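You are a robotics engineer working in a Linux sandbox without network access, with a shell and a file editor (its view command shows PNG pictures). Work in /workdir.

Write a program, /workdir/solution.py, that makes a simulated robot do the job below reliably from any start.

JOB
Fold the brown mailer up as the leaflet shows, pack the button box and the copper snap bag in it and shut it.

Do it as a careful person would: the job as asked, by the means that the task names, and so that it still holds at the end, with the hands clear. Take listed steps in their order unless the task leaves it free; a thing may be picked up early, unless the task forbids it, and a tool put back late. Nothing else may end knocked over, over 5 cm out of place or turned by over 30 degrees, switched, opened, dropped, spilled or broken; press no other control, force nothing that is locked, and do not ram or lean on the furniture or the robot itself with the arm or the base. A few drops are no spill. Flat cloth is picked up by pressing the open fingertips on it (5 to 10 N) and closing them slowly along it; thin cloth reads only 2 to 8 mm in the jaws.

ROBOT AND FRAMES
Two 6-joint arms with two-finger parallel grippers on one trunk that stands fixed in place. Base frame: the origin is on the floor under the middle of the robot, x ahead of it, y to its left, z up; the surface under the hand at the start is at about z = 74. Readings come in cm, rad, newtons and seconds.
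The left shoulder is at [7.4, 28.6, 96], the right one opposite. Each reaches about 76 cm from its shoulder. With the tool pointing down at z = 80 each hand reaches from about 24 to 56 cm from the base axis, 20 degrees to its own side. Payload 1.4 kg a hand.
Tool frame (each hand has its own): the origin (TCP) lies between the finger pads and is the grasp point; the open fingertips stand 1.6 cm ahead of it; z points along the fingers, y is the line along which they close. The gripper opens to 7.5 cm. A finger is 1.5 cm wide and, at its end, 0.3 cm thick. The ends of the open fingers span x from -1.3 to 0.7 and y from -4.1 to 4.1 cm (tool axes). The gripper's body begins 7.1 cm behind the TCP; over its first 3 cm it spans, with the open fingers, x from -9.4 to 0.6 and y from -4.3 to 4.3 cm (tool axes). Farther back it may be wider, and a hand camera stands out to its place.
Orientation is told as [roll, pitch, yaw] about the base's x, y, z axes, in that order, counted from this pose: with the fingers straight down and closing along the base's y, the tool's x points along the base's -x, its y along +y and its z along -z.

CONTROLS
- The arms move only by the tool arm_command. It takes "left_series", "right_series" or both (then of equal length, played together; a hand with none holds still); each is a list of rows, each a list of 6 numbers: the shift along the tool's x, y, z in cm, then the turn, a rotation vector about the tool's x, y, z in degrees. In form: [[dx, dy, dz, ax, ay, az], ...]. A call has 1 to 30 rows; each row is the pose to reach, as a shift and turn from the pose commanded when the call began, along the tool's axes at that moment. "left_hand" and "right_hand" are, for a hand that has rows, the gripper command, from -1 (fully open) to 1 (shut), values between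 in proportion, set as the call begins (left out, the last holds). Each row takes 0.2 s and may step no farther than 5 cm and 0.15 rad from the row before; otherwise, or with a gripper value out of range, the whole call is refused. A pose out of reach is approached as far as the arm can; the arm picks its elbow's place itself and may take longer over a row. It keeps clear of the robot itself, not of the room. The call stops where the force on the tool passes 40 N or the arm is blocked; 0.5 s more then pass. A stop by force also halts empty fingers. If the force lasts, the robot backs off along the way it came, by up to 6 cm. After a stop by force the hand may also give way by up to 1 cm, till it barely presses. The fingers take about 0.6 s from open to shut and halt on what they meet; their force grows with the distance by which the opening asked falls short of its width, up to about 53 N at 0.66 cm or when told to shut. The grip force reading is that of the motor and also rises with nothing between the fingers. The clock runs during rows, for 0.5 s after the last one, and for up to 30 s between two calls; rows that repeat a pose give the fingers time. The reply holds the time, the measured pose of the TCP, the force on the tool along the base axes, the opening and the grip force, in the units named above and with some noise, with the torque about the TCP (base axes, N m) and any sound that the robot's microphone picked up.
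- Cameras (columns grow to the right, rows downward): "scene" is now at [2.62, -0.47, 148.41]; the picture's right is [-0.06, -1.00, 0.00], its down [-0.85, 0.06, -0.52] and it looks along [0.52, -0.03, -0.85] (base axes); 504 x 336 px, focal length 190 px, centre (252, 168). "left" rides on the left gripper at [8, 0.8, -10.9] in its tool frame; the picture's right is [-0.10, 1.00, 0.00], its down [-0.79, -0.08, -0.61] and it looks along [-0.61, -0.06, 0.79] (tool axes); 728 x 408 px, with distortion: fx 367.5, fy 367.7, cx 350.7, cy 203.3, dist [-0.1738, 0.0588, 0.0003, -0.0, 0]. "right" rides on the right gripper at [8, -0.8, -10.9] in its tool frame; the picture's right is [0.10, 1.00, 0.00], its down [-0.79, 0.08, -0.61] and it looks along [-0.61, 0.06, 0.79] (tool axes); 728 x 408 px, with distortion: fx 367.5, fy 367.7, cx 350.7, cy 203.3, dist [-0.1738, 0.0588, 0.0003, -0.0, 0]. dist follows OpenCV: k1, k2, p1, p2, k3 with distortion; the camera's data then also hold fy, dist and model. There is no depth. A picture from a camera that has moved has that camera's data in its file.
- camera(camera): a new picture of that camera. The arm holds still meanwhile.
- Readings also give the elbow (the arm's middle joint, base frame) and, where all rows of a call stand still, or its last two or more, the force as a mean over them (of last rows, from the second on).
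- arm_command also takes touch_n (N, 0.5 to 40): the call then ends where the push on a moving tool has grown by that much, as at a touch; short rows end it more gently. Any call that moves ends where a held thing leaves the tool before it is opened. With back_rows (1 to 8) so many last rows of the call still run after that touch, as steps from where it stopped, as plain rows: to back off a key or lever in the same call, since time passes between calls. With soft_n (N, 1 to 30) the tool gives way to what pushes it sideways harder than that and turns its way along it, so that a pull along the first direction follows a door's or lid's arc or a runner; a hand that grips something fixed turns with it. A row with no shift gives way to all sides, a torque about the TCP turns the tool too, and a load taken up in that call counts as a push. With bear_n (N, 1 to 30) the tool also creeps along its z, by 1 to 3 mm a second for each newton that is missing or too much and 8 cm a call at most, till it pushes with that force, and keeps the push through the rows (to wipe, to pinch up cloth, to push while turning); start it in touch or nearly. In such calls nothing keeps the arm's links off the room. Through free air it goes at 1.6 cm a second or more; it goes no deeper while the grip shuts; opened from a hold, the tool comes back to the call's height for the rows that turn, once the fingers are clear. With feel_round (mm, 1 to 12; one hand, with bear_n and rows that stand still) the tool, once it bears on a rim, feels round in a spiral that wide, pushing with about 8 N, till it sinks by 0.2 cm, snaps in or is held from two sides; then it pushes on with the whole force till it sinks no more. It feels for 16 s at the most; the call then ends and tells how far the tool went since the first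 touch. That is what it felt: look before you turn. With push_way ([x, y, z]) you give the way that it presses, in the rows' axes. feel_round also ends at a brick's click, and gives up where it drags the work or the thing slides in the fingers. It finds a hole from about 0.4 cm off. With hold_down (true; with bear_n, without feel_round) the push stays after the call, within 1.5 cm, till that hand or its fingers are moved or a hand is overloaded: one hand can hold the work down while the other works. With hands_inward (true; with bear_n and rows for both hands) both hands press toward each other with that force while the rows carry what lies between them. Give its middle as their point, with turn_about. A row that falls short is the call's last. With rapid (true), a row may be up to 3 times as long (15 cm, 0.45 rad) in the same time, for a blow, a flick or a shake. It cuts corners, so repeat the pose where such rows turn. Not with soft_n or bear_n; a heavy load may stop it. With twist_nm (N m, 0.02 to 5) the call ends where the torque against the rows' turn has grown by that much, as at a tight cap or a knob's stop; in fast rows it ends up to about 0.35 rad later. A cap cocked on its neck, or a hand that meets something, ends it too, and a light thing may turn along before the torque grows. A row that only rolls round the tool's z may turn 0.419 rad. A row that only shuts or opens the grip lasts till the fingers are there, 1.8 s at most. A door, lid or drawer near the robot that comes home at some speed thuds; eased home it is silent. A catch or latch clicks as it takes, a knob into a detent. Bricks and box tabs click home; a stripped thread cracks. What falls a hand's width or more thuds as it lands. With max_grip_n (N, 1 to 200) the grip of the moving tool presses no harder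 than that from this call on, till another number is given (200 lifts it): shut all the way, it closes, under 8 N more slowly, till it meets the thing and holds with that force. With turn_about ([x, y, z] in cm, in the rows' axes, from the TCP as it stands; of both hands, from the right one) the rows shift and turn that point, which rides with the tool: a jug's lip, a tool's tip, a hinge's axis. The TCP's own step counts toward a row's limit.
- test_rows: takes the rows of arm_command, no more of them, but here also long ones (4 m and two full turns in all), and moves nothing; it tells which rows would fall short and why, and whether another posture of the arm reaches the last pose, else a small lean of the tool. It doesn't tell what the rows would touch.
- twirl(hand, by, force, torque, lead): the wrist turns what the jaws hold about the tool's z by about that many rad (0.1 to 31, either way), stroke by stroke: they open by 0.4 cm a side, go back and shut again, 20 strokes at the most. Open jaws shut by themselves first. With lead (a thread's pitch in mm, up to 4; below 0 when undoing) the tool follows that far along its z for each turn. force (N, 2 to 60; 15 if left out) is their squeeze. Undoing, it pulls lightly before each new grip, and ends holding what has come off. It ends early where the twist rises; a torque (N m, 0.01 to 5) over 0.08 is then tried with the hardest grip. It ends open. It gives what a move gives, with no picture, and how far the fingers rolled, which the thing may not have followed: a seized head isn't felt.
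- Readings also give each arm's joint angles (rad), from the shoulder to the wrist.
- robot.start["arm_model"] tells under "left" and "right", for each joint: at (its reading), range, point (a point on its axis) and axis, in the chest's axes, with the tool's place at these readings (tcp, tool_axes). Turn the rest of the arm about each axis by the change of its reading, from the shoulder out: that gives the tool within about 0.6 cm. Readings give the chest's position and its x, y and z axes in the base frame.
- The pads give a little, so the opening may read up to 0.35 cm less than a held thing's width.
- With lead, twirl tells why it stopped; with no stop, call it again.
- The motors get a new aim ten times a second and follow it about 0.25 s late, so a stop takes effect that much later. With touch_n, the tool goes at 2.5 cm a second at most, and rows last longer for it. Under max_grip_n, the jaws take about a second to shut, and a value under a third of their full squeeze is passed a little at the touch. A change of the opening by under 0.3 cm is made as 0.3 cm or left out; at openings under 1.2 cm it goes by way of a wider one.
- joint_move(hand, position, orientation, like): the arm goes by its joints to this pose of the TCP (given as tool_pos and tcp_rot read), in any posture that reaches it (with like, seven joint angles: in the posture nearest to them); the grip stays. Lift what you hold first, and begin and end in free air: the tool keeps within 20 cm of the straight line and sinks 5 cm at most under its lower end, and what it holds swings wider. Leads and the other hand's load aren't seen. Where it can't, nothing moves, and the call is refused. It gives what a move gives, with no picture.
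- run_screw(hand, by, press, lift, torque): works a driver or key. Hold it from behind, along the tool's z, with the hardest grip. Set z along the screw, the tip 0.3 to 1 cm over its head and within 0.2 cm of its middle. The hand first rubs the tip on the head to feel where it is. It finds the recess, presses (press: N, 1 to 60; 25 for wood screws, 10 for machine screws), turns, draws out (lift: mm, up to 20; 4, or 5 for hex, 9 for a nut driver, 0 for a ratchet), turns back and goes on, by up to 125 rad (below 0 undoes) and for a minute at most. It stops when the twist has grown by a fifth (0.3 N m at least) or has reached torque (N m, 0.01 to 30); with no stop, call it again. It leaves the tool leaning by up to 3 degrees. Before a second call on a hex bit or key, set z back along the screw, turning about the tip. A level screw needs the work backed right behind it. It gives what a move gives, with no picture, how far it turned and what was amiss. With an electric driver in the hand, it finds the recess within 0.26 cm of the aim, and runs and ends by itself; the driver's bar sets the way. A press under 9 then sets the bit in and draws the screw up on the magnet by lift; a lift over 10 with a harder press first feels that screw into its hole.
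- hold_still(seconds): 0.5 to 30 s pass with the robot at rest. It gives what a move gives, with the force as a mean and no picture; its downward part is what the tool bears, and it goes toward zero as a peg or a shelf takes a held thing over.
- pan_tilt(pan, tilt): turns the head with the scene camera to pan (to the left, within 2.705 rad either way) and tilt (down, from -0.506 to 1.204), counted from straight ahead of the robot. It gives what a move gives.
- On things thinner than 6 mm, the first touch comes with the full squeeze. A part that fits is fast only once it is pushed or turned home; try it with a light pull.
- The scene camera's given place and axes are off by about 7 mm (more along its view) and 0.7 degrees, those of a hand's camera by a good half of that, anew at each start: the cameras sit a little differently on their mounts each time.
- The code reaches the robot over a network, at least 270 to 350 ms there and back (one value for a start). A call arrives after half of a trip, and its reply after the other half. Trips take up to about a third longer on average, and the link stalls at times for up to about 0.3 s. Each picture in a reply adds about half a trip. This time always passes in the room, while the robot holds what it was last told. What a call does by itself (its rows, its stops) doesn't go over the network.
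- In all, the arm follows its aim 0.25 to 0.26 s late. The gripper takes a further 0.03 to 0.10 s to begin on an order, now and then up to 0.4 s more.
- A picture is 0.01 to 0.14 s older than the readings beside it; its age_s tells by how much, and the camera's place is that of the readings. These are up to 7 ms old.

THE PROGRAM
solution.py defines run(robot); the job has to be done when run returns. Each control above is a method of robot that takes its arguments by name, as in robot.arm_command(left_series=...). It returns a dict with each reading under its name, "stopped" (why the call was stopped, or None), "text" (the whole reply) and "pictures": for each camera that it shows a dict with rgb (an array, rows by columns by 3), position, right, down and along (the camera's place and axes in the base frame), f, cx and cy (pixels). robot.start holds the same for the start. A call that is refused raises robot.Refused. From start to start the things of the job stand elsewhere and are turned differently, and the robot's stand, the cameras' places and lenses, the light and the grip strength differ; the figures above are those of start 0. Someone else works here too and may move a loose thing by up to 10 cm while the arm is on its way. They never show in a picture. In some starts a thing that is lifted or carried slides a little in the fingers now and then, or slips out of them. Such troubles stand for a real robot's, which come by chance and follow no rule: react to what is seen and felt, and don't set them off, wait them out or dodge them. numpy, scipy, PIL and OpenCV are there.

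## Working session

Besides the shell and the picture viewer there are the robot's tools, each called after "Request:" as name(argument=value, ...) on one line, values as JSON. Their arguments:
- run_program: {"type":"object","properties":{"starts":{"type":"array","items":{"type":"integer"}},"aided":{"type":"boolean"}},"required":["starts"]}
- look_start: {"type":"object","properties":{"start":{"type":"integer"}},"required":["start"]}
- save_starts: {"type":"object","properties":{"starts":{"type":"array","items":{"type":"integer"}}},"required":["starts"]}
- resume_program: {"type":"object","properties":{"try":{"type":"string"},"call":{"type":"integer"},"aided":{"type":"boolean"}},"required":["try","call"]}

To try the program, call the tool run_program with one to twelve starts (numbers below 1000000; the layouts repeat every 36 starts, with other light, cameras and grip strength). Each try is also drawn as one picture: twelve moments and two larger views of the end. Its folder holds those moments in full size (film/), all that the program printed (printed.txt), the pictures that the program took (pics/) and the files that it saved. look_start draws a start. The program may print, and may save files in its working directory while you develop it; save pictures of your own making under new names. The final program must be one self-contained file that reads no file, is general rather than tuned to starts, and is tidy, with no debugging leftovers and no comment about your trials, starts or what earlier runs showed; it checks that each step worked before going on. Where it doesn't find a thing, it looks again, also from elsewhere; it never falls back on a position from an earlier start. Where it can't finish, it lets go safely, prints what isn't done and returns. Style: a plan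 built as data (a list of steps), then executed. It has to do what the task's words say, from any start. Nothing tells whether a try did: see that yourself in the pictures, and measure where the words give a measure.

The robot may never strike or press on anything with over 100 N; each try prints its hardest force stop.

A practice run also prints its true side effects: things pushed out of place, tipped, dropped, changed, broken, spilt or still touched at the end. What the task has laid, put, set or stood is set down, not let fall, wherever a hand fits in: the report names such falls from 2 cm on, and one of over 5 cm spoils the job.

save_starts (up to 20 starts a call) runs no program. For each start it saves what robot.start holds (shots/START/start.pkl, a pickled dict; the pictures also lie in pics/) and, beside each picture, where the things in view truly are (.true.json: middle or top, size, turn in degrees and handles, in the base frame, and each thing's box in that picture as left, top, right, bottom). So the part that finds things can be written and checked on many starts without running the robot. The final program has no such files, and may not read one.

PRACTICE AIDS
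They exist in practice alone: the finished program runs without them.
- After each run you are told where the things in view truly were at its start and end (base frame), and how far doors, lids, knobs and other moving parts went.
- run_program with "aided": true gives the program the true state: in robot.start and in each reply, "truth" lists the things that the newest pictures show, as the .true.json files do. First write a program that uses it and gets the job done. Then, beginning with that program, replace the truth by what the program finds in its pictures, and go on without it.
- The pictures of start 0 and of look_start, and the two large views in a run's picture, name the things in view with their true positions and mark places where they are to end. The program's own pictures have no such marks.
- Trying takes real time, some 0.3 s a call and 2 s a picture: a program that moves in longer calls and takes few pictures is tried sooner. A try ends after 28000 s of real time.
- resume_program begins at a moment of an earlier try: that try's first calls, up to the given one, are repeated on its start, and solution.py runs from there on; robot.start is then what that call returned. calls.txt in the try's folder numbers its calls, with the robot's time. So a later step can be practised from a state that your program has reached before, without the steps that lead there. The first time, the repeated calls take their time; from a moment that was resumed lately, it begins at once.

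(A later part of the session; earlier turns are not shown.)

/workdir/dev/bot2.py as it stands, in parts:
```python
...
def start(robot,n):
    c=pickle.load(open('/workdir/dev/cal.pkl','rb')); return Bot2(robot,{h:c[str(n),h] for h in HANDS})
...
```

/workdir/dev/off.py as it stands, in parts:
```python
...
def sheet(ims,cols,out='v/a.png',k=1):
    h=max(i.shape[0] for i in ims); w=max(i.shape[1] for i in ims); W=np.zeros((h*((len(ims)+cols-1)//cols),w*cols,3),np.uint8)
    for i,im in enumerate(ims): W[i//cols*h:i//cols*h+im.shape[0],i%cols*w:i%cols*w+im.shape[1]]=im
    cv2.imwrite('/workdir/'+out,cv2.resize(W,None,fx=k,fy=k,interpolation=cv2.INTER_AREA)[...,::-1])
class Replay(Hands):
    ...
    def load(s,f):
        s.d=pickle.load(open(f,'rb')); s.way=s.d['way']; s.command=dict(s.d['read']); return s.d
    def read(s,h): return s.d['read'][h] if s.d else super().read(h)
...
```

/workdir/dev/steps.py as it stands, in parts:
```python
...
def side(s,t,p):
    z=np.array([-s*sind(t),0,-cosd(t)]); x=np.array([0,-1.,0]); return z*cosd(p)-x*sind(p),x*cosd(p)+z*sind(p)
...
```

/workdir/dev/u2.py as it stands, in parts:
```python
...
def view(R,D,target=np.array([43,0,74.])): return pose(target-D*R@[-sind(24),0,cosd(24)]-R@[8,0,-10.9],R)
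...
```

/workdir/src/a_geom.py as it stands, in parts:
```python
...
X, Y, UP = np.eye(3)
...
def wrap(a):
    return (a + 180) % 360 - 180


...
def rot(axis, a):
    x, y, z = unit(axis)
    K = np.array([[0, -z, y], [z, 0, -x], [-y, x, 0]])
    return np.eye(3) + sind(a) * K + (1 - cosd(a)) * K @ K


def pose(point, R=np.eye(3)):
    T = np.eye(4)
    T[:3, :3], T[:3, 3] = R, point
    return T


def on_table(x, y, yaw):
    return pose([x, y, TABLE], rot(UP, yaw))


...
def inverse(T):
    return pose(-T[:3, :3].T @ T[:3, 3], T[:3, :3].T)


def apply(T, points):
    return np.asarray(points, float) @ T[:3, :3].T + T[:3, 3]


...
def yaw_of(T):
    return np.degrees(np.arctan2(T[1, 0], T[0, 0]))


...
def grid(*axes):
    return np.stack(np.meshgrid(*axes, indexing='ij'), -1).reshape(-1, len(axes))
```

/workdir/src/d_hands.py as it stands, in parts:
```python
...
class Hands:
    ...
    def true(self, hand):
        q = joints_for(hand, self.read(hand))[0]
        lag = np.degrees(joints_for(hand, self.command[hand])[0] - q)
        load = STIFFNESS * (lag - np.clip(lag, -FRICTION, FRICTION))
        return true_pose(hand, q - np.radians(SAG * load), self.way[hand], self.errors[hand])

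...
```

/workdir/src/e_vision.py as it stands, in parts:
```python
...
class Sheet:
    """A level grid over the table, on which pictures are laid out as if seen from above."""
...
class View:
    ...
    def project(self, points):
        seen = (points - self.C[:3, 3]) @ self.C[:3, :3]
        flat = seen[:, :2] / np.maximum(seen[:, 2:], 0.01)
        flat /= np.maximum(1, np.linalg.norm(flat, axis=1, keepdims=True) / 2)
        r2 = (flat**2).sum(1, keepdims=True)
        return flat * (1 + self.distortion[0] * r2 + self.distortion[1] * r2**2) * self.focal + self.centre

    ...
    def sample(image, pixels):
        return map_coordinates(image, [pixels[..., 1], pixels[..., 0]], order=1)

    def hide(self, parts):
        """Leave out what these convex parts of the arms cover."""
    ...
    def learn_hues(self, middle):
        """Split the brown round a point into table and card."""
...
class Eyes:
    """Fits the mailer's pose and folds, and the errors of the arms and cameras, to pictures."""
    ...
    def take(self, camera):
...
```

View /workdir/start0/pics/000_scene.png

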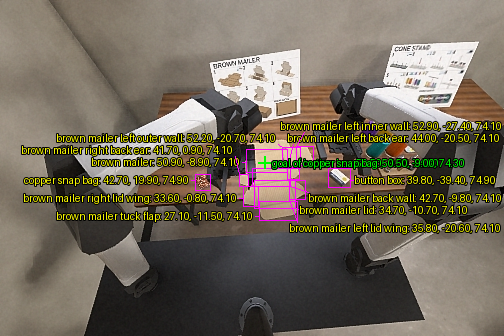

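```bash
cd /workdir; sed -n 20,34p dev/model.py; python3 - <<'E'
import json,glob
for n in range(36):
    T={}
    for f in sorted(glob.glob(f'shots/{n}/pics/*.true.json')):
        for t in json.load(open(f))['things']: T[t['name']]=t
    g=lambda k:(' %5.1f %5.1f %4.0f'%(*T[k]['centre'][:2],T[k]['yaw']) if k in T else ' '*17)
    print(n,g('brown mailer'),'|',g('button box'),'|',g('copper snap bag'),[k for k in T if 'mailer' not in k and k not in('button box','copper snap bag')])
E
cat dev/u6.py | head -40; ls shots/0 shots/0/pics; nproc
```

```text
    return P
PANELS=make_panels()
def frames(ang):
    F={}
    for n,(par,pt,out,_) in PANELS.items():
        if par is None: F[n]=tf([0,0,CARD/2]); continue
        R=rotv([out[1],-out[0],0],ang.get(n,0)); p=np.array([*pt,0.]); F[n]=F[par]@tf(p-R@p,R)
    return F
TN={'front':'front wall','back':'back wall','lid':'lid','tuck':'tuck flap'}
for n,s in (('R','right '),('L','left ')):
    for k,v in dict(outer='outer wall',top='wall top',inner='inner wall',bear='back ear',fear='front ear',wing='lid wing').items(): TN[k+n]=s+v
def truth_state(tr):
    t=tr['brown mailer']; M=tf([*t['centre'][:2],74.],rotv([0,0,1],t['yaw']))
    return M,{k:tr['brown mailer '+v]['now'] for k,v in TN.items() if 'brown mailer '+v in tr}
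0   50.9  -8.9   96 |   39.8 -39.4   35 |   42.7  19.9  -64 []
1   39.9   0.4   77 |   32.1 -25.0  -86 |   34.3  36.3 -102 []
2   30.3   5.5  -63 |   35.6 -25.3  154 |   39.4  39.0  168 []
3   30.9   4.5  -61 |   43.1 -25.6  154 |   36.8  31.6   73 []
4   39.3  11.1 -168 |   30.1 -25.0  180 |   29.2  34.1  160 []
5   34.9  -5.5  -85 |   51.0 -26.6 -111 |   45.7  20.9 -175 ['knurled mast rod', 'plain mast rod', 'teal thread cone', 'peg block', 'orange thread cone', 'black thumb nut', 'purple thread cone', 'yellow thread cone']
6   43.7  -6.8   68 |   52.0 -38.4   90 |   46.3  32.4  136 []
7   39.3   2.5  -97 |   40.6 -31.0  -57 |   45.5  36.6   73 []
8   46.7   6.2   44 |   44.5 -30.8  141 |   50.5  33.3 -143 []
9   39.7  -0.1 -117 |   52.3 -25.9   83 |   37.3  23.6  139 ['knurled mast rod', 'plain mast rod', 'teal thread cone', 'orange thread cone', 'peg block', 'black thumb nut', 'purple thread cone', 'yellow thread cone']
10   42.9  -7.3  -62 |   48.2 -36.0   29 |   39.8  25.1   80 []
11   40.2   5.0   47 |   48.9 -28.8  173 |   31.7  34.3  115 []
12   46.1  -0.3  101 |   53.2 -28.8    8 |   34.0  31.4    3 ['knurled mast rod', 'plain mast rod', 'peg block', 'black thumb nut', 'teal thread cone', 'orange thread cone']
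13   32.1 -20.0 -135 |   31.6 -45.7  -24 |   50.5  19.8   -4 []
14   46.1  -5.0  -36 |   50.7 -30.1  -41 |   38.3  37.2 -134 ['knurled mast rod', 'plain mast rod', 'teal thread cone', 'peg block', 'black thumb nut', 'orange thread cone', 'purple thread cone', 'yellow thread cone']
15   44.5  -4.6 -127 |   55.4 -28.9 -160 |   55.5  40.5  127 []
16   47.3  -5.1   88 |   42.5 -48.0    4 |   29.1  17.0  180 []
17   46.8  -6.1   -4 |   37.2 -24.9  -89 |   39.3  34.9 -146 []
18   39.7   2.0  -77 |   44.3 -26.6  164 |   31.0  39.5  -73 ['knurled mast rod', 'plain mast rod', 'teal thread cone', 'peg block', 'black thumb nut', 'orange thread cone', 'purple thread cone']
19   40.4  11.5  138 |   49.1 -15.8  -52 |   24.9  51.3 -169 ['knurled mast rod', 'teal thread cone', 'plain mast rod', 'orange thread cone', 'purple thread cone', 'peg block', 'black thumb nut', 'yellow thread cone']
20   39.9  10.8 -115 |   56.3 -13.6   53 |   55.4  37.3 -118 ['knurled mast rod', 'plain mast rod', 'teal thread cone', 'peg block', 'black thumb nut', 'orange thread cone', 'purple thread cone', 'yellow thread cone']
21   36.0   1.3 -105 |   47.9 -27.6  140 |   57.6  23.5   25 []
22   48.0  -5.4  -93 |   65.2 -25.1   59 |   35.9  25.4   -5 []
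23   31.2  -7.1  -95 |   46.3 -31.8  -93 |   48.2  12.5  145 []
24   45.8  -5.1  -87 |   59.3 -34.9  127 |   69.8  17.9  -75 ['knurled mast rod', 'plain mast rod', 'peg block', 'teal thread cone', 'black thumb nut', 'orange thread cone', 'purple thread cone', 'yellow thread cone']
25   39.8  -0.8   59 |   40.3 -33.0  125 |   62.2  18.8   62 ['knurled mast rod', 'plain mast rod', 'teal thread cone', 'peg block', 'orange thread cone', 'black thumb nut', 'purple thread cone', 'yellow thread cone']
26   45.5  -2.4   14 |   41.9 -46.4  153 |   44.7  31.2   83 []
27   43.6   0.2  132 |   60.3 -28.8   49 |   45.3  28.3 -166 ['knurled mast rod', 'plain mast rod', 'teal thread cone', 'peg block', 'black thumb nut', 'orange thread cone', 'purple thread cone', 'yellow thread cone']
28   44.7 -17.5  -40 |   46.7 -45.9 -160 |   49.4  28.1   15 ['knurled mast rod', 'plain mast rod', 'peg block', 'black thumb nut', 'teal thread cone', 'orange thread cone', 'purple thread cone', 'yellow thread cone', 'bar rest']
29   42.9  -0.9  -78 |   54.0 -27.6 -147 |   47.1  27.2  -24 ['knurled mast rod', 'plain mast rod', 'teal thread cone', 'peg block', 'black thumb nut', 'orange thread cone', 'purple thread cone', 'yellow thread cone']
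30   47.1   2.7 -118 |   41.0 -28.9  133 |   54.2  32.1 -154 ['knurled mast rod', 'plain mast rod', 'teal thread cone', 'peg block', 'black thumb nut', 'orange thread cone']
31   46.1  10.5   17 |   44.4 -37.6 -140 |   41.7  44.8   41 ['knurled mast rod', 'plain mast rod', 'teal thread cone', 'peg block', 'orange thread cone', 'black thumb nut', 'purple thread cone']
32   44.7   4.7 -149 |   45.6 -29.9   25 |   53.2  33.9   96 []
33   31.8  10.5  -69 |   43.2 -35.2  154 |   48.6  35.2 -108 ['knurled mast rod', 'teal thread cone', 'plain mast rod', 'orange thread cone', 'purple thread cone', 'peg block', 'black thumb nut', 'yellow thread cone']
34   52.7 -17.3   65 |   40.1 -41.5   25 |   64.6  25.2  138 ['knurled mast rod', 'plain mast rod', 'peg block', 'black thumb nut', 'teal thread cone', 'orange thread cone', 'purple thread cone']
35   41.7  -5.8 -109 |   49.7 -40.7   39 |   40.2  25.7   53 ['knurled mast rod', 'plain mast rod', 'peg block', 'teal thread cone', 'black thumb nut', 'orange thread cone', 'purple thread cone', 'yellow thread cone']
exec(open('/workdir/dev/off.py').read())
for s in (13,28,24):
    run=f'runs/075_start{s}'; H=Replay(pickle.load(open(run+'/start.pkl','rb'))); E=Eyes(H)
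    E.state=pickle.load(open('/tmp/cal13.pk','rb')) if s==13 else E.state
    for cam in ('left','right','scene'):
        L=[]
        for f in sorted(glob.glob(run+f'/p*{cam}.pkl')):
            d=H.load(f); v=E.take(cam); t=d['truth']['brown mailer']; M=on_table(*t['centre'][:2],t['yaw'])
            P=apply(M,grid(np.arange(-5,5,.2),np.arange(-6,20,.2),[.3])); uv=v.project(P); k=v.sample(v.free,uv)>.9
            rgb=gaussian_filter(d['pic']['rgb'].astype(float),(1,1,0)); L.append(np.column_stack([v.sample(rgb[...,i],uv[k]) for i in range(3)]))
        L=np.vstack(L); out=''
        for g in range(20,250,20):
            k=(L[:,1]>=g)&(L[:,1]<g+20)
            if k.sum()>20: m=np.median(L[k],0); out+=' %d:%d,%d(%.2f %.2f)'%(m[1],m[0],m[2],np.log((m[1]+5)/(m[0]+5)),np.log((m[2]+5)/(m[1]+5)))
        print(s,cam,out)
shots/0:
pics
start.pkl

shots/0/pics:
000_left.json
000_left.png
000_left.true.json
000_right.json
000_right.png
000_right.true.json
000_scene.json
000_scene.png
000_scene.true.json
2
```

```bash
cd /workdir; cat > dev/v1.py <<'E'
exec(open('/workdir/dev/off.py').read())
ims=[]
for s in (0,7,13,19,24,28):
    run=f'runs/075_start{s}'; H=Replay(pickle.load(open(run+'/start.pkl','rb'))); E=Eyes(H)
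    d=H.load(run+'/p01_scene.pkl'); v=E.take('scene'); v.learn_hues([45,0])
    S=Sheet([50,0],np.array([40,70]),4); rgb=np.stack(v.lay(S,*np.moveaxis(d['pic']['rgb'].astype(np.float32),2,0)),-1); fr=v.lay(S,v.free)[0]
    rgb[fr<.5]*=.6
    im=np.ascontiguousarray(rgb[::-1,::-1].astype(np.uint8))
    for x in range(20,90,10): cv2.putText(im,str(x),(0,(90-x)*4+4),0,.35,(0,255,255),1)
    for y in range(-60,70,20): cv2.putText(im,str(y),((70-y)*4-6,316),0,.35,(0,255,255),1)
    ims.append(im)
sheet(ims,2)
E
python3 dev/v1.py
```

```text
(no output)
```

View /workdir/v/a.png

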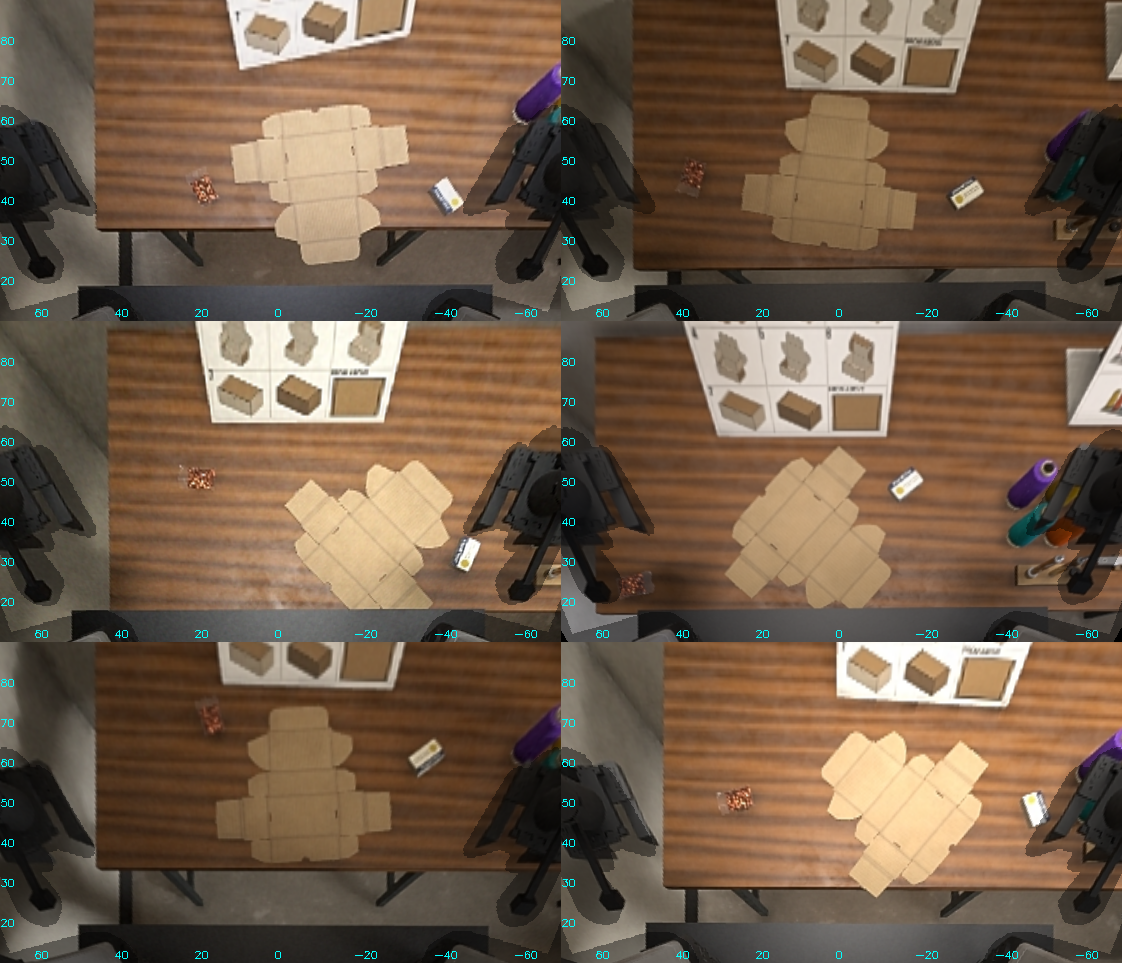

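```bash
cd /workdir; cat > dev/v2.py <<'E'
exec(open('/workdir/dev/off.py').read())
ims=[]
for name,hand,f in (('button box','right','p16_right'),('copper snap bag','left','p15_left')):
  for cam in (hand,'scene'):
    for s in (0,7,13,19,24,28):
        run=f'runs/075_start{s}'; H=Replay(pickle.load(open(run+'/start.pkl','rb'))); E=Eyes(H); c=pickle.load(open(f'/tmp/cal{s}.pk','rb')); E.state=c
        d=H.load(run+('/p01_scene.pkl' if cam=='scene' else f'/{f}.pkl')); v=E.take(cam); t=d['truth'][name]
        P=apply(on_table(*t['centre'][:2],t['yaw']),grid(np.arange(-7,7,1/12),np.arange(-7,7,1/12),[1.8 if 'box' in name else 1.2])); uv=v.project(P)
        ims.append(np.stack([v.sample(c,uv).reshape(168,168) for c in np.moveaxis(d['pic']['rgb'].astype(np.float32),2,0)],-1).astype(np.uint8))
sheet(ims,6)
E
ls runs/075_start0; python3 dev/v2.py
```

```text
calls.txt
film
film.png
p01_scene.pkl
p02_left.pkl
p03_right.pkl
p04_left.pkl
p05_right.pkl
p06_left.pkl
p07_right.pkl
p08_left.pkl
p09_right.pkl
p10_left.pkl
p11_right.pkl
p12_scene.pkl
p13_left.pkl
p14_right.pkl
p15_left.pkl
p16_right.pkl
pics
printed.txt
solution.py
start.pkl
```

View /workdir/v/a.png

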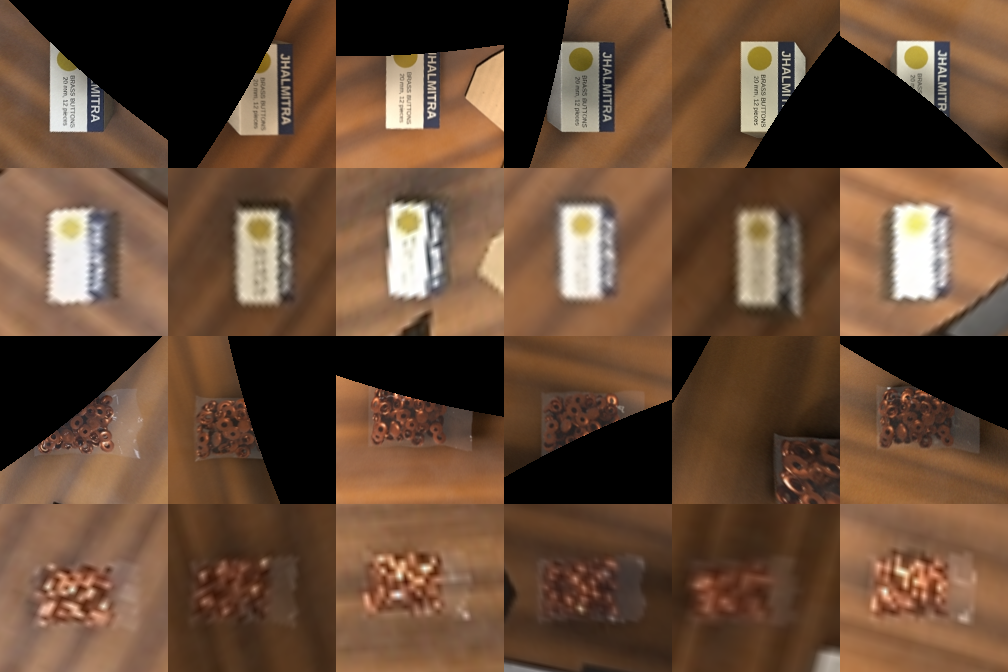

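```bash
cd /workdir; cat > src/f_items.py <<'E'


# ------------------------------------------------------------------------------ the things to pack

def box_looks(x, y, top, body):
    """A white label with a blue stripe and a yellow disc."""
    stripe, disc = top * (y > 0.65), np.hypot(x + 2.3, y + 0.75) < 1.05
    return {'hue': body, 'haze': body - 1.5 * disc, 'light': top - 1.3 * stripe}


def bag_looks(x, y, top, body):
    """Clear film round a heap of glinting snaps, with an empty header at one end."""
    snaps = top * (x < 2.25)
    return {'haze': top - 0.2 * snaps, 'grain': snaps, 'hue': top - 1.3 * snaps}


class Item:
    """A thing to pack.  Its frame T lies on the surface under its middle, x along its long side."""

    def __init__(self, name, hand, size, looks, level):
        self.name, self.hand, self.size, self.looks, self.level = name, hand, np.array(size), looks, level
        self.T, self.packed = None, False

    def points(self, T):
        return apply(T, grid(np.linspace(-0.5, 0.5, 7), np.linspace(-0.5, 0.5, 5), [1]) * self.size)

    def seek(self, view, middle, half, scale, floor=0.):
        """The pose at which the picture is most like the item, and how much so (0 to 1)."""
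        sheet = Sheet(middle, np.add(half, 6), scale, floor + self.level)
        light, hue, blue, free = view.lay(sheet, view.light, view.hue, view.blue, view.free)
        blur = lambda image, cm: gaussian_filter(np.float32(image), cm * scale)
        grain = np.sqrt(blur((light - blur(light, 0.5))**2, 0.3))
        seen = {'light': light, 'hue': hue, 'haze': blue - hue, 'grain': grain}
        seen = {name: np.where(free > 0.9, image - np.median(image[free > 0.9]), 0).astype(np.float32)
                for name, image in seen.items()} if free.max() > 0.9 else None
        if seen is None:
            return None, 0.
        cells = Sheet([0, 0], 6, scale).points * [1, 1, 0]
        ray = view.C[:3, 3] - sheet.points.mean(0)
        foot = ray * [1, 1, 0] * self.level / ray[2]
        shape = (12 * scale + 1,) * 2

        def match(yaw):
            covers = lambda shift: 1. * (np.abs((cells - shift) @ rot(UP, yaw)) <= self.size / 2).all(1)
            x, y, _ = (cells @ rot(UP, yaw)).T
            near = np.float32((np.abs(x) < self.size[0] / 2 + 1.4) & (np.abs(y) < self.size[1] / 2 + 1.4)).reshape(shape)
            total = lambda image, weights: cv2.matchTemplate(image, weights, cv2.TM_CCORR) / near.sum()
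            scores = []
            for name, model in self.looks(x, y, covers(0), np.maximum(covers(0), covers(foot))).items():
                model = blur(model.reshape(shape), 0.5 / scale)
                model = near * (model - (near * model).sum() / near.sum())
                variance = total(seen[name]**2, near) - total(seen[name], near)**2 + 0.015**2
                scores.append(total(seen[name], model) / np.sqrt(variance * (model**2).sum() / near.sum()))
            scores = np.mean(scores, axis=0)
            cell = np.unravel_index(scores.argmax(), scores.shape)
            return scores.max(), yaw, *sheet.at(np.add(cell, 6 * scale))[0, :2]

        yaw = max(map(match, range(0, 360, 15)))[1]
        score, yaw, x, y = max(map(match, range(yaw - 10, yaw + 11, 2)))
        return pose(floor * UP) @ on_table(x, y, yaw), score


def make_items():
    return [Item('button box', 'right', (7.5, 4.5, 1.8), box_looks, 1.8),
            Item('copper snap bag', 'left', (8.8, 5.1, 1.7), bag_looks, 1.2)]
E
cat > dev/v3.py <<'E'
exec(open('/workdir/dev/off.py').read())
import json
for s in map(int,sys.argv[1:] or range(36)):
    st=pickle.load(open(f'shots/{s}/start.pkl','rb')); H=Replay(st); E=Eyes(H)
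    H.call=lambda c,camera:dict(pictures=st['pictures']); H.gap=lambda h:7.5
    v=E.take('scene'); T={t['name']:t for t in json.load(open(f'shots/{s}/pics/000_scene.true.json'))['things']}
    out=f'{s:2d}'
    for it in make_items():
        t0=time.time(); P,sc=it.seek(v,[48,0],[30,60],2); dt=time.time()-t0; t=T.get(it.name)
        if t is None: out+=f' | hidden {sc:.2f}'; continue
        vis=v.sample(v.free,v.project(it.points(on_table(*t['centre'][:2],t['yaw']+90*('bag' in it.name))))).mean()
        d=np.hypot(*(P[:2,3]-t['centre'][:2])); dy=wrap(yaw_of(P)-t['yaw']-90*('bag' in it.name))
        f=v.free.copy(); v.hide([it.points(P)]); P2,s2=it.seek(v,[48,0],[30,60],2); v.free=f
        out+=f' | vis {vis:.1f} sc {sc:.2f} d {d:4.1f} {dy:4.0f} next {s2:.2f} {P2[0,3]:3.0f},{P2[1,3]:3.0f}'
    print(out)
print(dt)
E
python3 dev/v3.py
```

```text
 0 | vis 1.0 sc 0.77 d  1.1    8 next 0.58  78, 48 | vis 0.6 sc 0.44 d 77.4 -101 next 0.41  60,-58
 1 | vis 1.0 sc 0.84 d  0.6   -4 next 0.54  78, 43 | vis 1.0 sc 0.66 d  1.0   -3 next 0.42  65, -0
 2 | vis 1.0 sc 0.81 d  1.4   -2 next 0.52  78, 20 | vis 0.3 sc 0.41 d 61.8   70 next 0.39  64,  1
 3 | vis 0.3 sc 0.57 d 43.1  108 next 0.54  52,  6 | vis 1.0 sc 0.62 d  0.9   -2 next 0.42  64,  9
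 4 | vis 1.0 sc 0.83 d  1.9    2 next 0.58  64, 26 | vis 1.0 sc 0.66 d  1.6   -1 next 0.41  29,-24
 5 | vis 1.0 sc 0.86 d  1.1   -0 next 0.58  60, -7 | vis 0.4 sc 0.43 d  2.8   46 next 0.41  52,-60
 6 | vis 0.4 sc 0.57 d 37.7  167 next 0.55  21,-36 | vis 0.9 sc 0.63 d  1.3   -1 next 0.42  70, -1
 7 | vis 1.0 sc 0.85 d  1.3    3 next 0.60  20,-34 | vis 1.0 sc 0.62 d  1.1    2 next 0.45  67,  6
 8 | vis 1.0 sc 0.81 d  1.5    0 next 0.57  62, 17 | vis 1.0 sc 0.58 d  0.5   -0 next 0.40  44,-29
 9 | vis 1.0 sc 0.86 d  2.6   -3 next 0.56  18,-36 | vis 0.0 sc 0.46 d 82.4 -107 next 0.44  38,-50
10 | vis 0.6 sc 0.64 d  1.4  -27 next 0.54  54,-22 | vis 0.9 sc 0.55 d  1.1   12 next 0.46  58,-60
11 | vis 1.0 sc 0.75 d  1.0    9 next 0.61  73, 14 | vis 1.0 sc 0.67 d  1.2    1 next 0.39  20, 36
12 | vis 1.0 sc 0.84 d  0.8    3 next 0.55  55, -8 | vis 1.0 sc 0.50 d 82.7   33 next 0.50  39,-42
13 | vis 1.0 sc 0.84 d  0.8    2 next 0.55  51,-24 | vis 1.0 sc 0.59 d  1.2   -5 next 0.41  31,-46
14 | vis 1.0 sc 0.88 d  2.3    2 next 0.61  76, -4 | vis 1.0 sc 0.70 d  2.7   -1 next 0.44  56,-57
15 | vis 0.1 sc 0.58 d 22.8   40 next 0.55  59,  7 | vis 1.0 sc 0.74 d  1.8    1 next 0.42  77,  1
16 | vis 1.0 sc 0.85 d  1.0   -4 next 0.57  71, -7 | vis 0.7 sc 0.40 d  2.2  -21 next 0.40  41,-48
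17 | vis 1.0 sc 0.83 d  1.6    1 next 0.56  20,-34 | vis 0.9 sc 0.47 d  0.4    6 next 0.46  42,-52
18 | vis 1.0 sc 0.85 d  2.5   -1 next 0.57  61,  6 | vis 1.0 sc 0.62 d  0.7   -2 next 0.49  45,-47
19 | vis 1.0 sc 0.86 d  0.3    3 next 0.56  75, 52 | vis 0.7 sc 0.57 d  0.9   -5 next 0.50  46,-43
20 | vis 1.0 sc 0.87 d  1.1    0 next 0.55  60, -2 | vis 1.0 sc 0.65 d  0.7   -2 next 0.47  54,-44
21 | vis 0.5 sc 0.56 d 21.4  113 next 0.56  48,-27 | vis 1.0 sc 0.57 d  0.5   -6 next 0.39  67,-12
22 | vis 0.1 sc 0.50 d 17.5  127 next 0.50  25,-40 | vis 1.0 sc 0.60 d  1.0    3 next 0.40  75, -2
23 | vis 0.3 sc 0.58 d 71.9 -175 next 0.56  62, 23 | vis 1.0 sc 0.61 d  0.3    5 next 0.39  35, 16
24 | vis 1.0 sc 0.83 d  1.3   -1 next 0.56  70, -8 | vis 1.0 sc 0.65 d  0.9    6 next 0.43  62,-60
25 | vis 1.0 sc 0.83 d  1.2   -3 next 0.55  63,-49 | vis 1.0 sc 0.69 d  1.1    0 next 0.42  20, -6
26 | vis 1.0 sc 0.82 d  1.5   -3 next 0.60  20,-34 | vis 1.0 sc 0.67 d  0.9    0 next 0.46  34,-50
27 | vis 1.0 sc 0.87 d  1.2   -2 next 0.56  56, -0 | vis 1.0 sc 0.63 d  0.3   -9 next 0.51  53,-57
28 | vis 1.0 sc 0.83 d  1.8   -1 next 0.58  44, 46 | vis 1.0 sc 0.55 d  2.1   -2 next 0.44  74,-28
29 | vis 1.0 sc 0.86 d  1.0    3 next 0.58  65,  0 | vis 1.0 sc 0.51 d  1.7   -2 next 0.45  52,-59
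30 | vis 1.0 sc 0.82 d  1.7   -4 next 0.61  78, 10 | vis 0.5 sc 0.44 d 88.6  -73 next 0.47  46,-52
31 | vis 1.0 sc 0.86 d  3.0    7 next 0.56  65,-36 | vis 0.4 sc 0.46 d 98.0   -2 next 0.47  52,-46
32 | vis 0.2 sc 0.58 d 29.2 -136 next 0.53  66, 40 | vis 1.0 sc 0.64 d  0.9   -6 next 0.37  36, 14
33 | vis 1.0 sc 0.84 d  1.8   -4 next 0.59  57, 17 | vis 1.0 sc 0.62 d  1.6    3 next 0.44  46,-50
34 | vis 1.0 sc 0.82 d  1.0   -3 next 0.58  64,-12 | vis 1.0 sc 0.64 d  0.3   -3 next 0.44  50,-56
35 | vis 1.0 sc 0.83 d  2.3    1 next 0.57  67,-11 | vis 1.0 sc 0.61 d  1.3   -2 next 0.44  56,-56
0.15764164924621582
```

```bash
cd /workdir; cat > dev/v4.py <<'E'
exec(open('/workdir/dev/off.py').read())
import json
R={}
def amp(it,v,P,scale,tag):
    sheet=Sheet(P[:3,3],7,scale,it.level); light,hue,blue,free=v.lay(sheet,v.light,v.hue,v.blue,v.free)
    blur=lambda im,cm:gaussian_filter(np.float32(im),cm*scale); grain=np.sqrt(blur((light-blur(light,.5))**2,.3))
    x,y,_=apply(inverse(P),sheet.points).T; ok=free.ravel()>.9
    if 'bag' in it.name: regs=[(abs(x+.95)<2.7)&(abs(y)<2),(abs(x-3.5)<.6)&(abs(y)<2)]
    else: regs=[(abs(x-1)<2)&(abs(y+.8)<1),(abs(x)<3)&(abs(y-1.45)<.5),np.hypot(x+2.3,y+.75)<.7]
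    out=(np.maximum(abs(x)-it.size[0]/2,abs(y)-it.size[1]/2)>1)&ok
    for n,im in dict(light=light,hue=hue,haze=blue-hue,grain=grain).items():
        im=im.ravel(); R.setdefault((it.name,tag,n),[]).append([im[r&ok].mean()-np.median(im[out]) if (r&ok).sum() else np.nan for r in regs])
for s in range(36):
    st=pickle.load(open(f'shots/{s}/start.pkl','rb')); H=Replay(st); E=Eyes(H)
    H.call=lambda c,camera:dict(pictures=st['pictures']); H.gap=lambda h:7.5
    v=E.take('scene'); T={t['name']:t for t in json.load(open(f'shots/{s}/pics/000_scene.true.json'))['things']}
    for it in make_items():
        t=T.get(it.name)
        if t:
            P,sc=it.seek(v,t['centre'],3,2)
            if sc>.55 and v.sample(v.free,v.project(it.points(P))).mean()>.9: amp(it,v,P,2,'scene')
for it,f in zip(make_items(),('p16_right','p15_left')):
    for s in (0,7,13,19,28):
        run=f'runs/075_start{s}'; H=Replay(pickle.load(open(run+'/start.pkl','rb'))); E=Eyes(H); E.state=pickle.load(open(f'/tmp/cal{s}.pk','rb'))
        d=H.load(run+f'/{f}.pkl'); v=E.take(it.hand); t=d['truth'][it.name]; P,sc=it.seek(v,t['centre'],3,6); print(it.name,s,round(sc,2),P[:2,3]-t['centre'][:2],round(wrap(yaw_of(P)-t['yaw']))); amp(it,v,P,6,'hand')
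for k,v in R.items(): print(k,*np.nanpercentile(v,[5,50,95],axis=0).T)
E
python3 dev/v4.py
```

```text
button box 0 0.61 [ 0.67 -0.33] 1
button box 7 0.62 [1.5  0.33] 1
button box 13 0.68 [-0.17 -0.5 ] 0
button box 19 0.75 [ 0.17 -0.17] -2
button box 28 0.53 [ 0.17 -0.17] 4
copper snap bag 0 0.43 [ 0.17 -0.17] 94
copper snap bag 7 0.39 [ 2.5  -0.33] 11
copper snap bag 13 0.48 [ 0.   -0.17] 87
copper snap bag 19 0.35 [ 0.17 -0.17] -94
copper snap bag 28 0.46 [-0.17  0.17] 73
('button box', 'scene', 'light') [0.69 0.81 0.98] [0.2  0.35 0.51] [0.6  0.69 0.78]
('button box', 'scene', 'hue') [0.25 0.31 0.34] [0.21 0.28 0.33] [0.17 0.25 0.28]
('button box', 'scene', 'haze') [0.19 0.28 0.34] [0.24 0.33 0.38] [-0.22 -0.04  0.11]
('button box', 'scene', 'grain') [0.02 0.04 0.05] [0.03 0.06 0.08] [0.01 0.04 0.07]
('copper snap bag', 'scene', 'light') [-0.2  -0.06  0.04] [-0.01  0.1   0.16]
('copper snap bag', 'scene', 'hue') [-0.14 -0.11 -0.06] [0.05 0.07 0.1 ]
('copper snap bag', 'scene', 'haze') [0.01 0.05 0.1 ] [0.09 0.14 0.18]
('copper snap bag', 'scene', 'grain') [0.06 0.08 0.14] [0.   0.01 0.02]
('button box', 'hand', 'light') [0.4  0.55 0.76] [-0.28 -0.07  0.07] [0.03 0.29 0.45]
('button box', 'hand', 'hue') [0.29 0.31 0.35] [0.31 0.35 0.38] [0.16 0.2  0.23]
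('button box', 'hand', 'haze') [0.24 0.26 0.34] [0.38 0.43 0.48] [-0.65 -0.57 -0.54]
('button box', 'hand', 'grain') [0.1  0.15 0.72] [0.38 0.46 0.58] [0.08 1.06 1.19]
('copper snap bag', 'hand', 'light') [-0.49 -0.48 -0.3 ] [-0.35 -0.29  0.06]
('copper snap bag', 'hand', 'hue') [-0.08 -0.    0.02] [0.04 0.06 0.18]
('copper snap bag', 'hand', 'haze') [0.13 0.2  0.25] [0.08 0.24 0.28]
('copper snap bag', 'hand', 'grain') [0.26 0.32 0.44] [0.02 0.11 0.31]
```

```bash
cd /workdir; cat > src/f_items.py <<'E'


# ------------------------------------------------------------------------------ the things to pack

def box_looks(x, y, top, body):
    """Contrast with the table of a white label with a blue stripe and a yellow disc."""
    stripe, disc = top * (y > 0.65), np.hypot(x + 2.3, y + 0.75) < 1.05
    return {'hue': 0.3 * body, 'haze': 0.3 * body - 0.55 * disc, 'light': 0.7 * top - 0.6 * stripe}


def bag_looks(x, y, top, body):
    """Contrast with the table of clear film round a heap of glinting snaps, with an empty header."""
    snaps = top * (x < 2.25)
    return {'hue': 0.07 * top - 0.16 * snaps, 'haze': 0.17 * top - 0.07 * snaps, 'grain': 0.11 * snaps}


class Item:
    """A thing to pack.  Its frame T lies on the surface under its middle, x along its long side."""

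    def __init__(self, name, hand, size, looks, level, likeness):
        self.name, self.hand, self.size = name, hand, np.array(size)
        self.looks, self.level, self.likeness = looks, level, likeness
        self.T, self.packed = None, False

    def points(self, T):
        return apply(T, grid(np.linspace(-0.5, 0.5, 7), np.linspace(-0.5, 0.5, 5), [1]) * self.size)

    def seek(self, view, middle, half, scale, floor=0.):
        """The pose at which the picture is most like the item, and how much so (up to 1)."""
        sheet, cells = Sheet(middle, np.add(half, 6), scale, floor + self.level), Sheet([0, 0], 6, scale)
        blur = lambda image, cm: gaussian_filter(np.float32(image), cm * scale)
        light, hue, blue, free = (blur(image, 0.15) for image in
                                  view.lay(sheet, view.light, view.hue, view.blue, view.free))
        if free.max() < 0.9:
            return None, 0.
        seen = {'light': light, 'hue': hue, 'haze': blue - hue, 'grain': blur((light - blur(light, 0.5))**2, 0.3)**0.5}
        seen = {name: (image - np.median(image[free > 0.9])) * (free > 0.9) for name, image in seen.items()}
        ray = view.C[:3, 3] - sheet.points.mean(0)

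        def match(yaw):
            x, y, _ = (cells.points @ rot(UP, yaw)).T.reshape(3, *cells.shape)
            covers = lambda at, rim=0: np.float32(np.maximum(np.abs(x - at[0]) - self.size[0] / 2,
                                                             np.abs(y - at[1]) - self.size[1] / 2) < rim)
            top, foot, near = covers((0, 0)), covers(ray @ rot(UP, yaw) * self.level / ray[2]), covers((0, 0), 1.4)
            mean = lambda image, weights: cv2.matchTemplate(image, weights, cv2.TM_CCORR) / near.sum()
            scores = 0
            for name, model in self.looks(x, y, top, np.maximum(top, foot)).items():
                model = blur(model, 0.15 + 0.3 / scale)
                model = near * (model - model[near > 0].mean())
                variance = mean(seen[name]**2, near) - mean(seen[name], near)**2
                scores += 2 / 3 * mean(seen[name], model) / (variance + model[near > 0].var())
            cell = np.unravel_index(scores.argmax(), scores.shape)
            return scores.max(), yaw, *sheet.at(np.add(cell, 6 * scale))[0, :2]

        yaw = max(map(match, range(0, 360, 15)))[1]
        score, yaw, x, y = max(map(match, range(yaw - 10, yaw + 11, 2)))
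        return pose(floor * UP) @ on_table(x, y, yaw), score


def make_items():
    return [Item('button box', 'right', (7.5, 4.5, 1.8), box_looks, 1.8, 0.65),
            Item('copper snap bag', 'left', (8.8, 5.1, 1.7), bag_looks, 1.2, 0.45)]
E
python3 dev/v3.py
```

```text
 0 | vis 1.0 sc 0.76 d  1.1    8 next 0.48  78, 46 | vis 0.6 sc 0.39 d 19.1   41 next 0.38  34,-52
 1 | vis 1.0 sc 0.85 d  0.6   -4 next 0.52  67, 16 | vis 1.0 sc 0.71 d  1.4    1 next 0.34  43,-14
 2 | vis 1.0 sc 0.82 d  1.4   -2 next 0.51  77, 20 | vis 0.3 sc 0.38 d 81.1   12 next 0.36  40, 44
 3 | vis 0.3 sc 0.54 d 43.1  108 next 0.51  66,  3 | vis 1.0 sc 0.68 d  1.1   -2 next 0.37  42,-30
 4 | vis 1.0 sc 0.85 d  1.9    2 next 0.53  64, 26 | vis 1.0 sc 0.74 d  1.6   -1 next 0.35  30, -4
 5 | vis 1.0 sc 0.88 d  1.1   -0 next 0.55  70, -7 | vis 0.4 sc 0.45 d  2.5   46 next 0.37  20, -6
 6 | vis 0.4 sc 0.51 d  2.7 -150 next 0.50  72,  2 | vis 0.9 sc 0.69 d  1.3   -1 next 0.38  26,-44
 7 | vis 1.0 sc 0.84 d  1.1    1 next 0.55  20,-34 | vis 1.0 sc 0.68 d  1.1    2 next 0.37  65,  7
 8 | vis 1.0 sc 0.84 d  1.5    0 next 0.51  62, 19 | vis 1.0 sc 0.69 d  0.5    1 next 0.42  34,-38
 9 | vis 1.0 sc 0.90 d  2.6   -3 next 0.53  18, 32 | vis 0.0 sc 0.38 d 36.5  -49 next 0.36  20,-22
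10 | vis 0.6 sc 0.63 d  1.4  -27 next 0.47  78,-22 | vis 0.9 sc 0.59 d  1.5   12 next 0.40  29,-47
11 | vis 1.0 sc 0.76 d  1.0    9 next 0.55  72, 14 | vis 1.0 sc 0.71 d  1.2    5 next 0.38  62, -2
12 | vis 1.0 sc 0.86 d  0.8    3 next 0.50  70,-13 | vis 1.0 sc 0.59 d  1.5    6 next 0.39  20,  4
13 | vis 1.0 sc 0.85 d  0.4   -4 next 0.51  66, 14 | vis 1.0 sc 0.69 d  1.2   -5 next 0.36  20,-12
14 | vis 1.0 sc 0.89 d  2.3    4 next 0.54  76, -4 | vis 1.0 sc 0.75 d  2.7    5 next 0.40  29, -2
15 | vis 0.1 sc 0.52 d 22.8   44 next 0.47  78,  4 | vis 1.0 sc 0.82 d  1.8    1 next 0.48  30,-14
16 | vis 1.0 sc 0.89 d  1.0   -4 next 0.47  62, -5 | vis 0.7 sc 0.46 d  2.2  -20 next 0.39  58, -4
17 | vis 1.0 sc 0.81 d  1.2   -1 next 0.54  20, 33 | vis 0.9 sc 0.52 d  0.4    5 next 0.38  22, -4
18 | vis 1.0 sc 0.88 d  2.5   -1 next 0.52  70, 10 | vis 1.0 sc 0.71 d  0.7   -2 next 0.36  20,-15
19 | vis 1.0 sc 0.89 d  0.7    3 next 0.60  78,-58 | vis 0.7 sc 0.59 d  0.9   -5 next 0.37  20, 10
20 | vis 1.0 sc 0.90 d  1.1    0 next 0.52  76, 20 | vis 1.0 sc 0.73 d  1.2    0 next 0.41  28,  0
21 | vis 0.5 sc 0.55 d  1.1   25 next 0.53  73, 14 | vis 1.0 sc 0.64 d  0.5   -6 next 0.38  20,-24
22 | vis 0.1 sc 0.47 d 14.4  121 next 0.46  24,-40 | vis 1.0 sc 0.65 d  1.0   -4 next 0.36  72,  0
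23 | vis 0.3 sc 0.51 d 42.0   13 next 0.50  36, 44 | vis 1.0 sc 0.70 d  0.3    5 next 0.38  36,-53
24 | vis 1.0 sc 0.85 d  1.3    1 next 0.51  37, 47 | vis 1.0 sc 0.72 d  0.9    6 next 0.39  20, 37
25 | vis 1.0 sc 0.88 d  1.2   -3 next 0.53  73,  9 | vis 1.0 sc 0.76 d  0.8    0 next 0.43  20, -6
26 | vis 1.0 sc 0.87 d  1.5   -3 next 0.55  20,-34 | vis 1.0 sc 0.75 d  0.4    0 next 0.45  34,-50
27 | vis 1.0 sc 0.91 d  1.2   -4 next 0.50  78,  1 | vis 1.0 sc 0.71 d  0.3   -9 next 0.39  20, -8
28 | vis 1.0 sc 0.89 d  1.8   -1 next 0.56  44, 46 | vis 1.0 sc 0.64 d  2.1   -2 next 0.45  28,-14
29 | vis 1.0 sc 0.89 d  1.0    1 next 0.52  76,  5 | vis 1.0 sc 0.63 d  1.7   -2 next 0.40  27, -4
30 | vis 1.0 sc 0.88 d  1.7   -6 next 0.63  78, 10 | vis 0.5 sc 0.39 d 87.1 -116 next 0.43  28,-44
31 | vis 1.0 sc 0.89 d  3.0    7 next 0.51  74, 23 | vis 0.4 sc 0.37 d 44.0   49 next 0.37  22, -2
32 | vis 0.2 sc 0.51 d 34.3  140 next 0.48  68, 11 | vis 1.0 sc 0.71 d  0.9    2 next 0.38  20,-18
33 | vis 1.0 sc 0.89 d  1.8   -4 next 0.53  57, 16 | vis 1.0 sc 0.70 d  1.2    3 next 0.39  22,  2
34 | vis 1.0 sc 0.84 d  0.5    1 next 0.52  53, 49 | vis 1.0 sc 0.72 d  0.8   -3 next 0.38  32,  2
35 | vis 1.0 sc 0.87 d  2.3   -1 next 0.50  77, -3 | vis 1.0 sc 0.70 d  1.3   -2 next 0.41  22,-22
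0.2140662670135498
```

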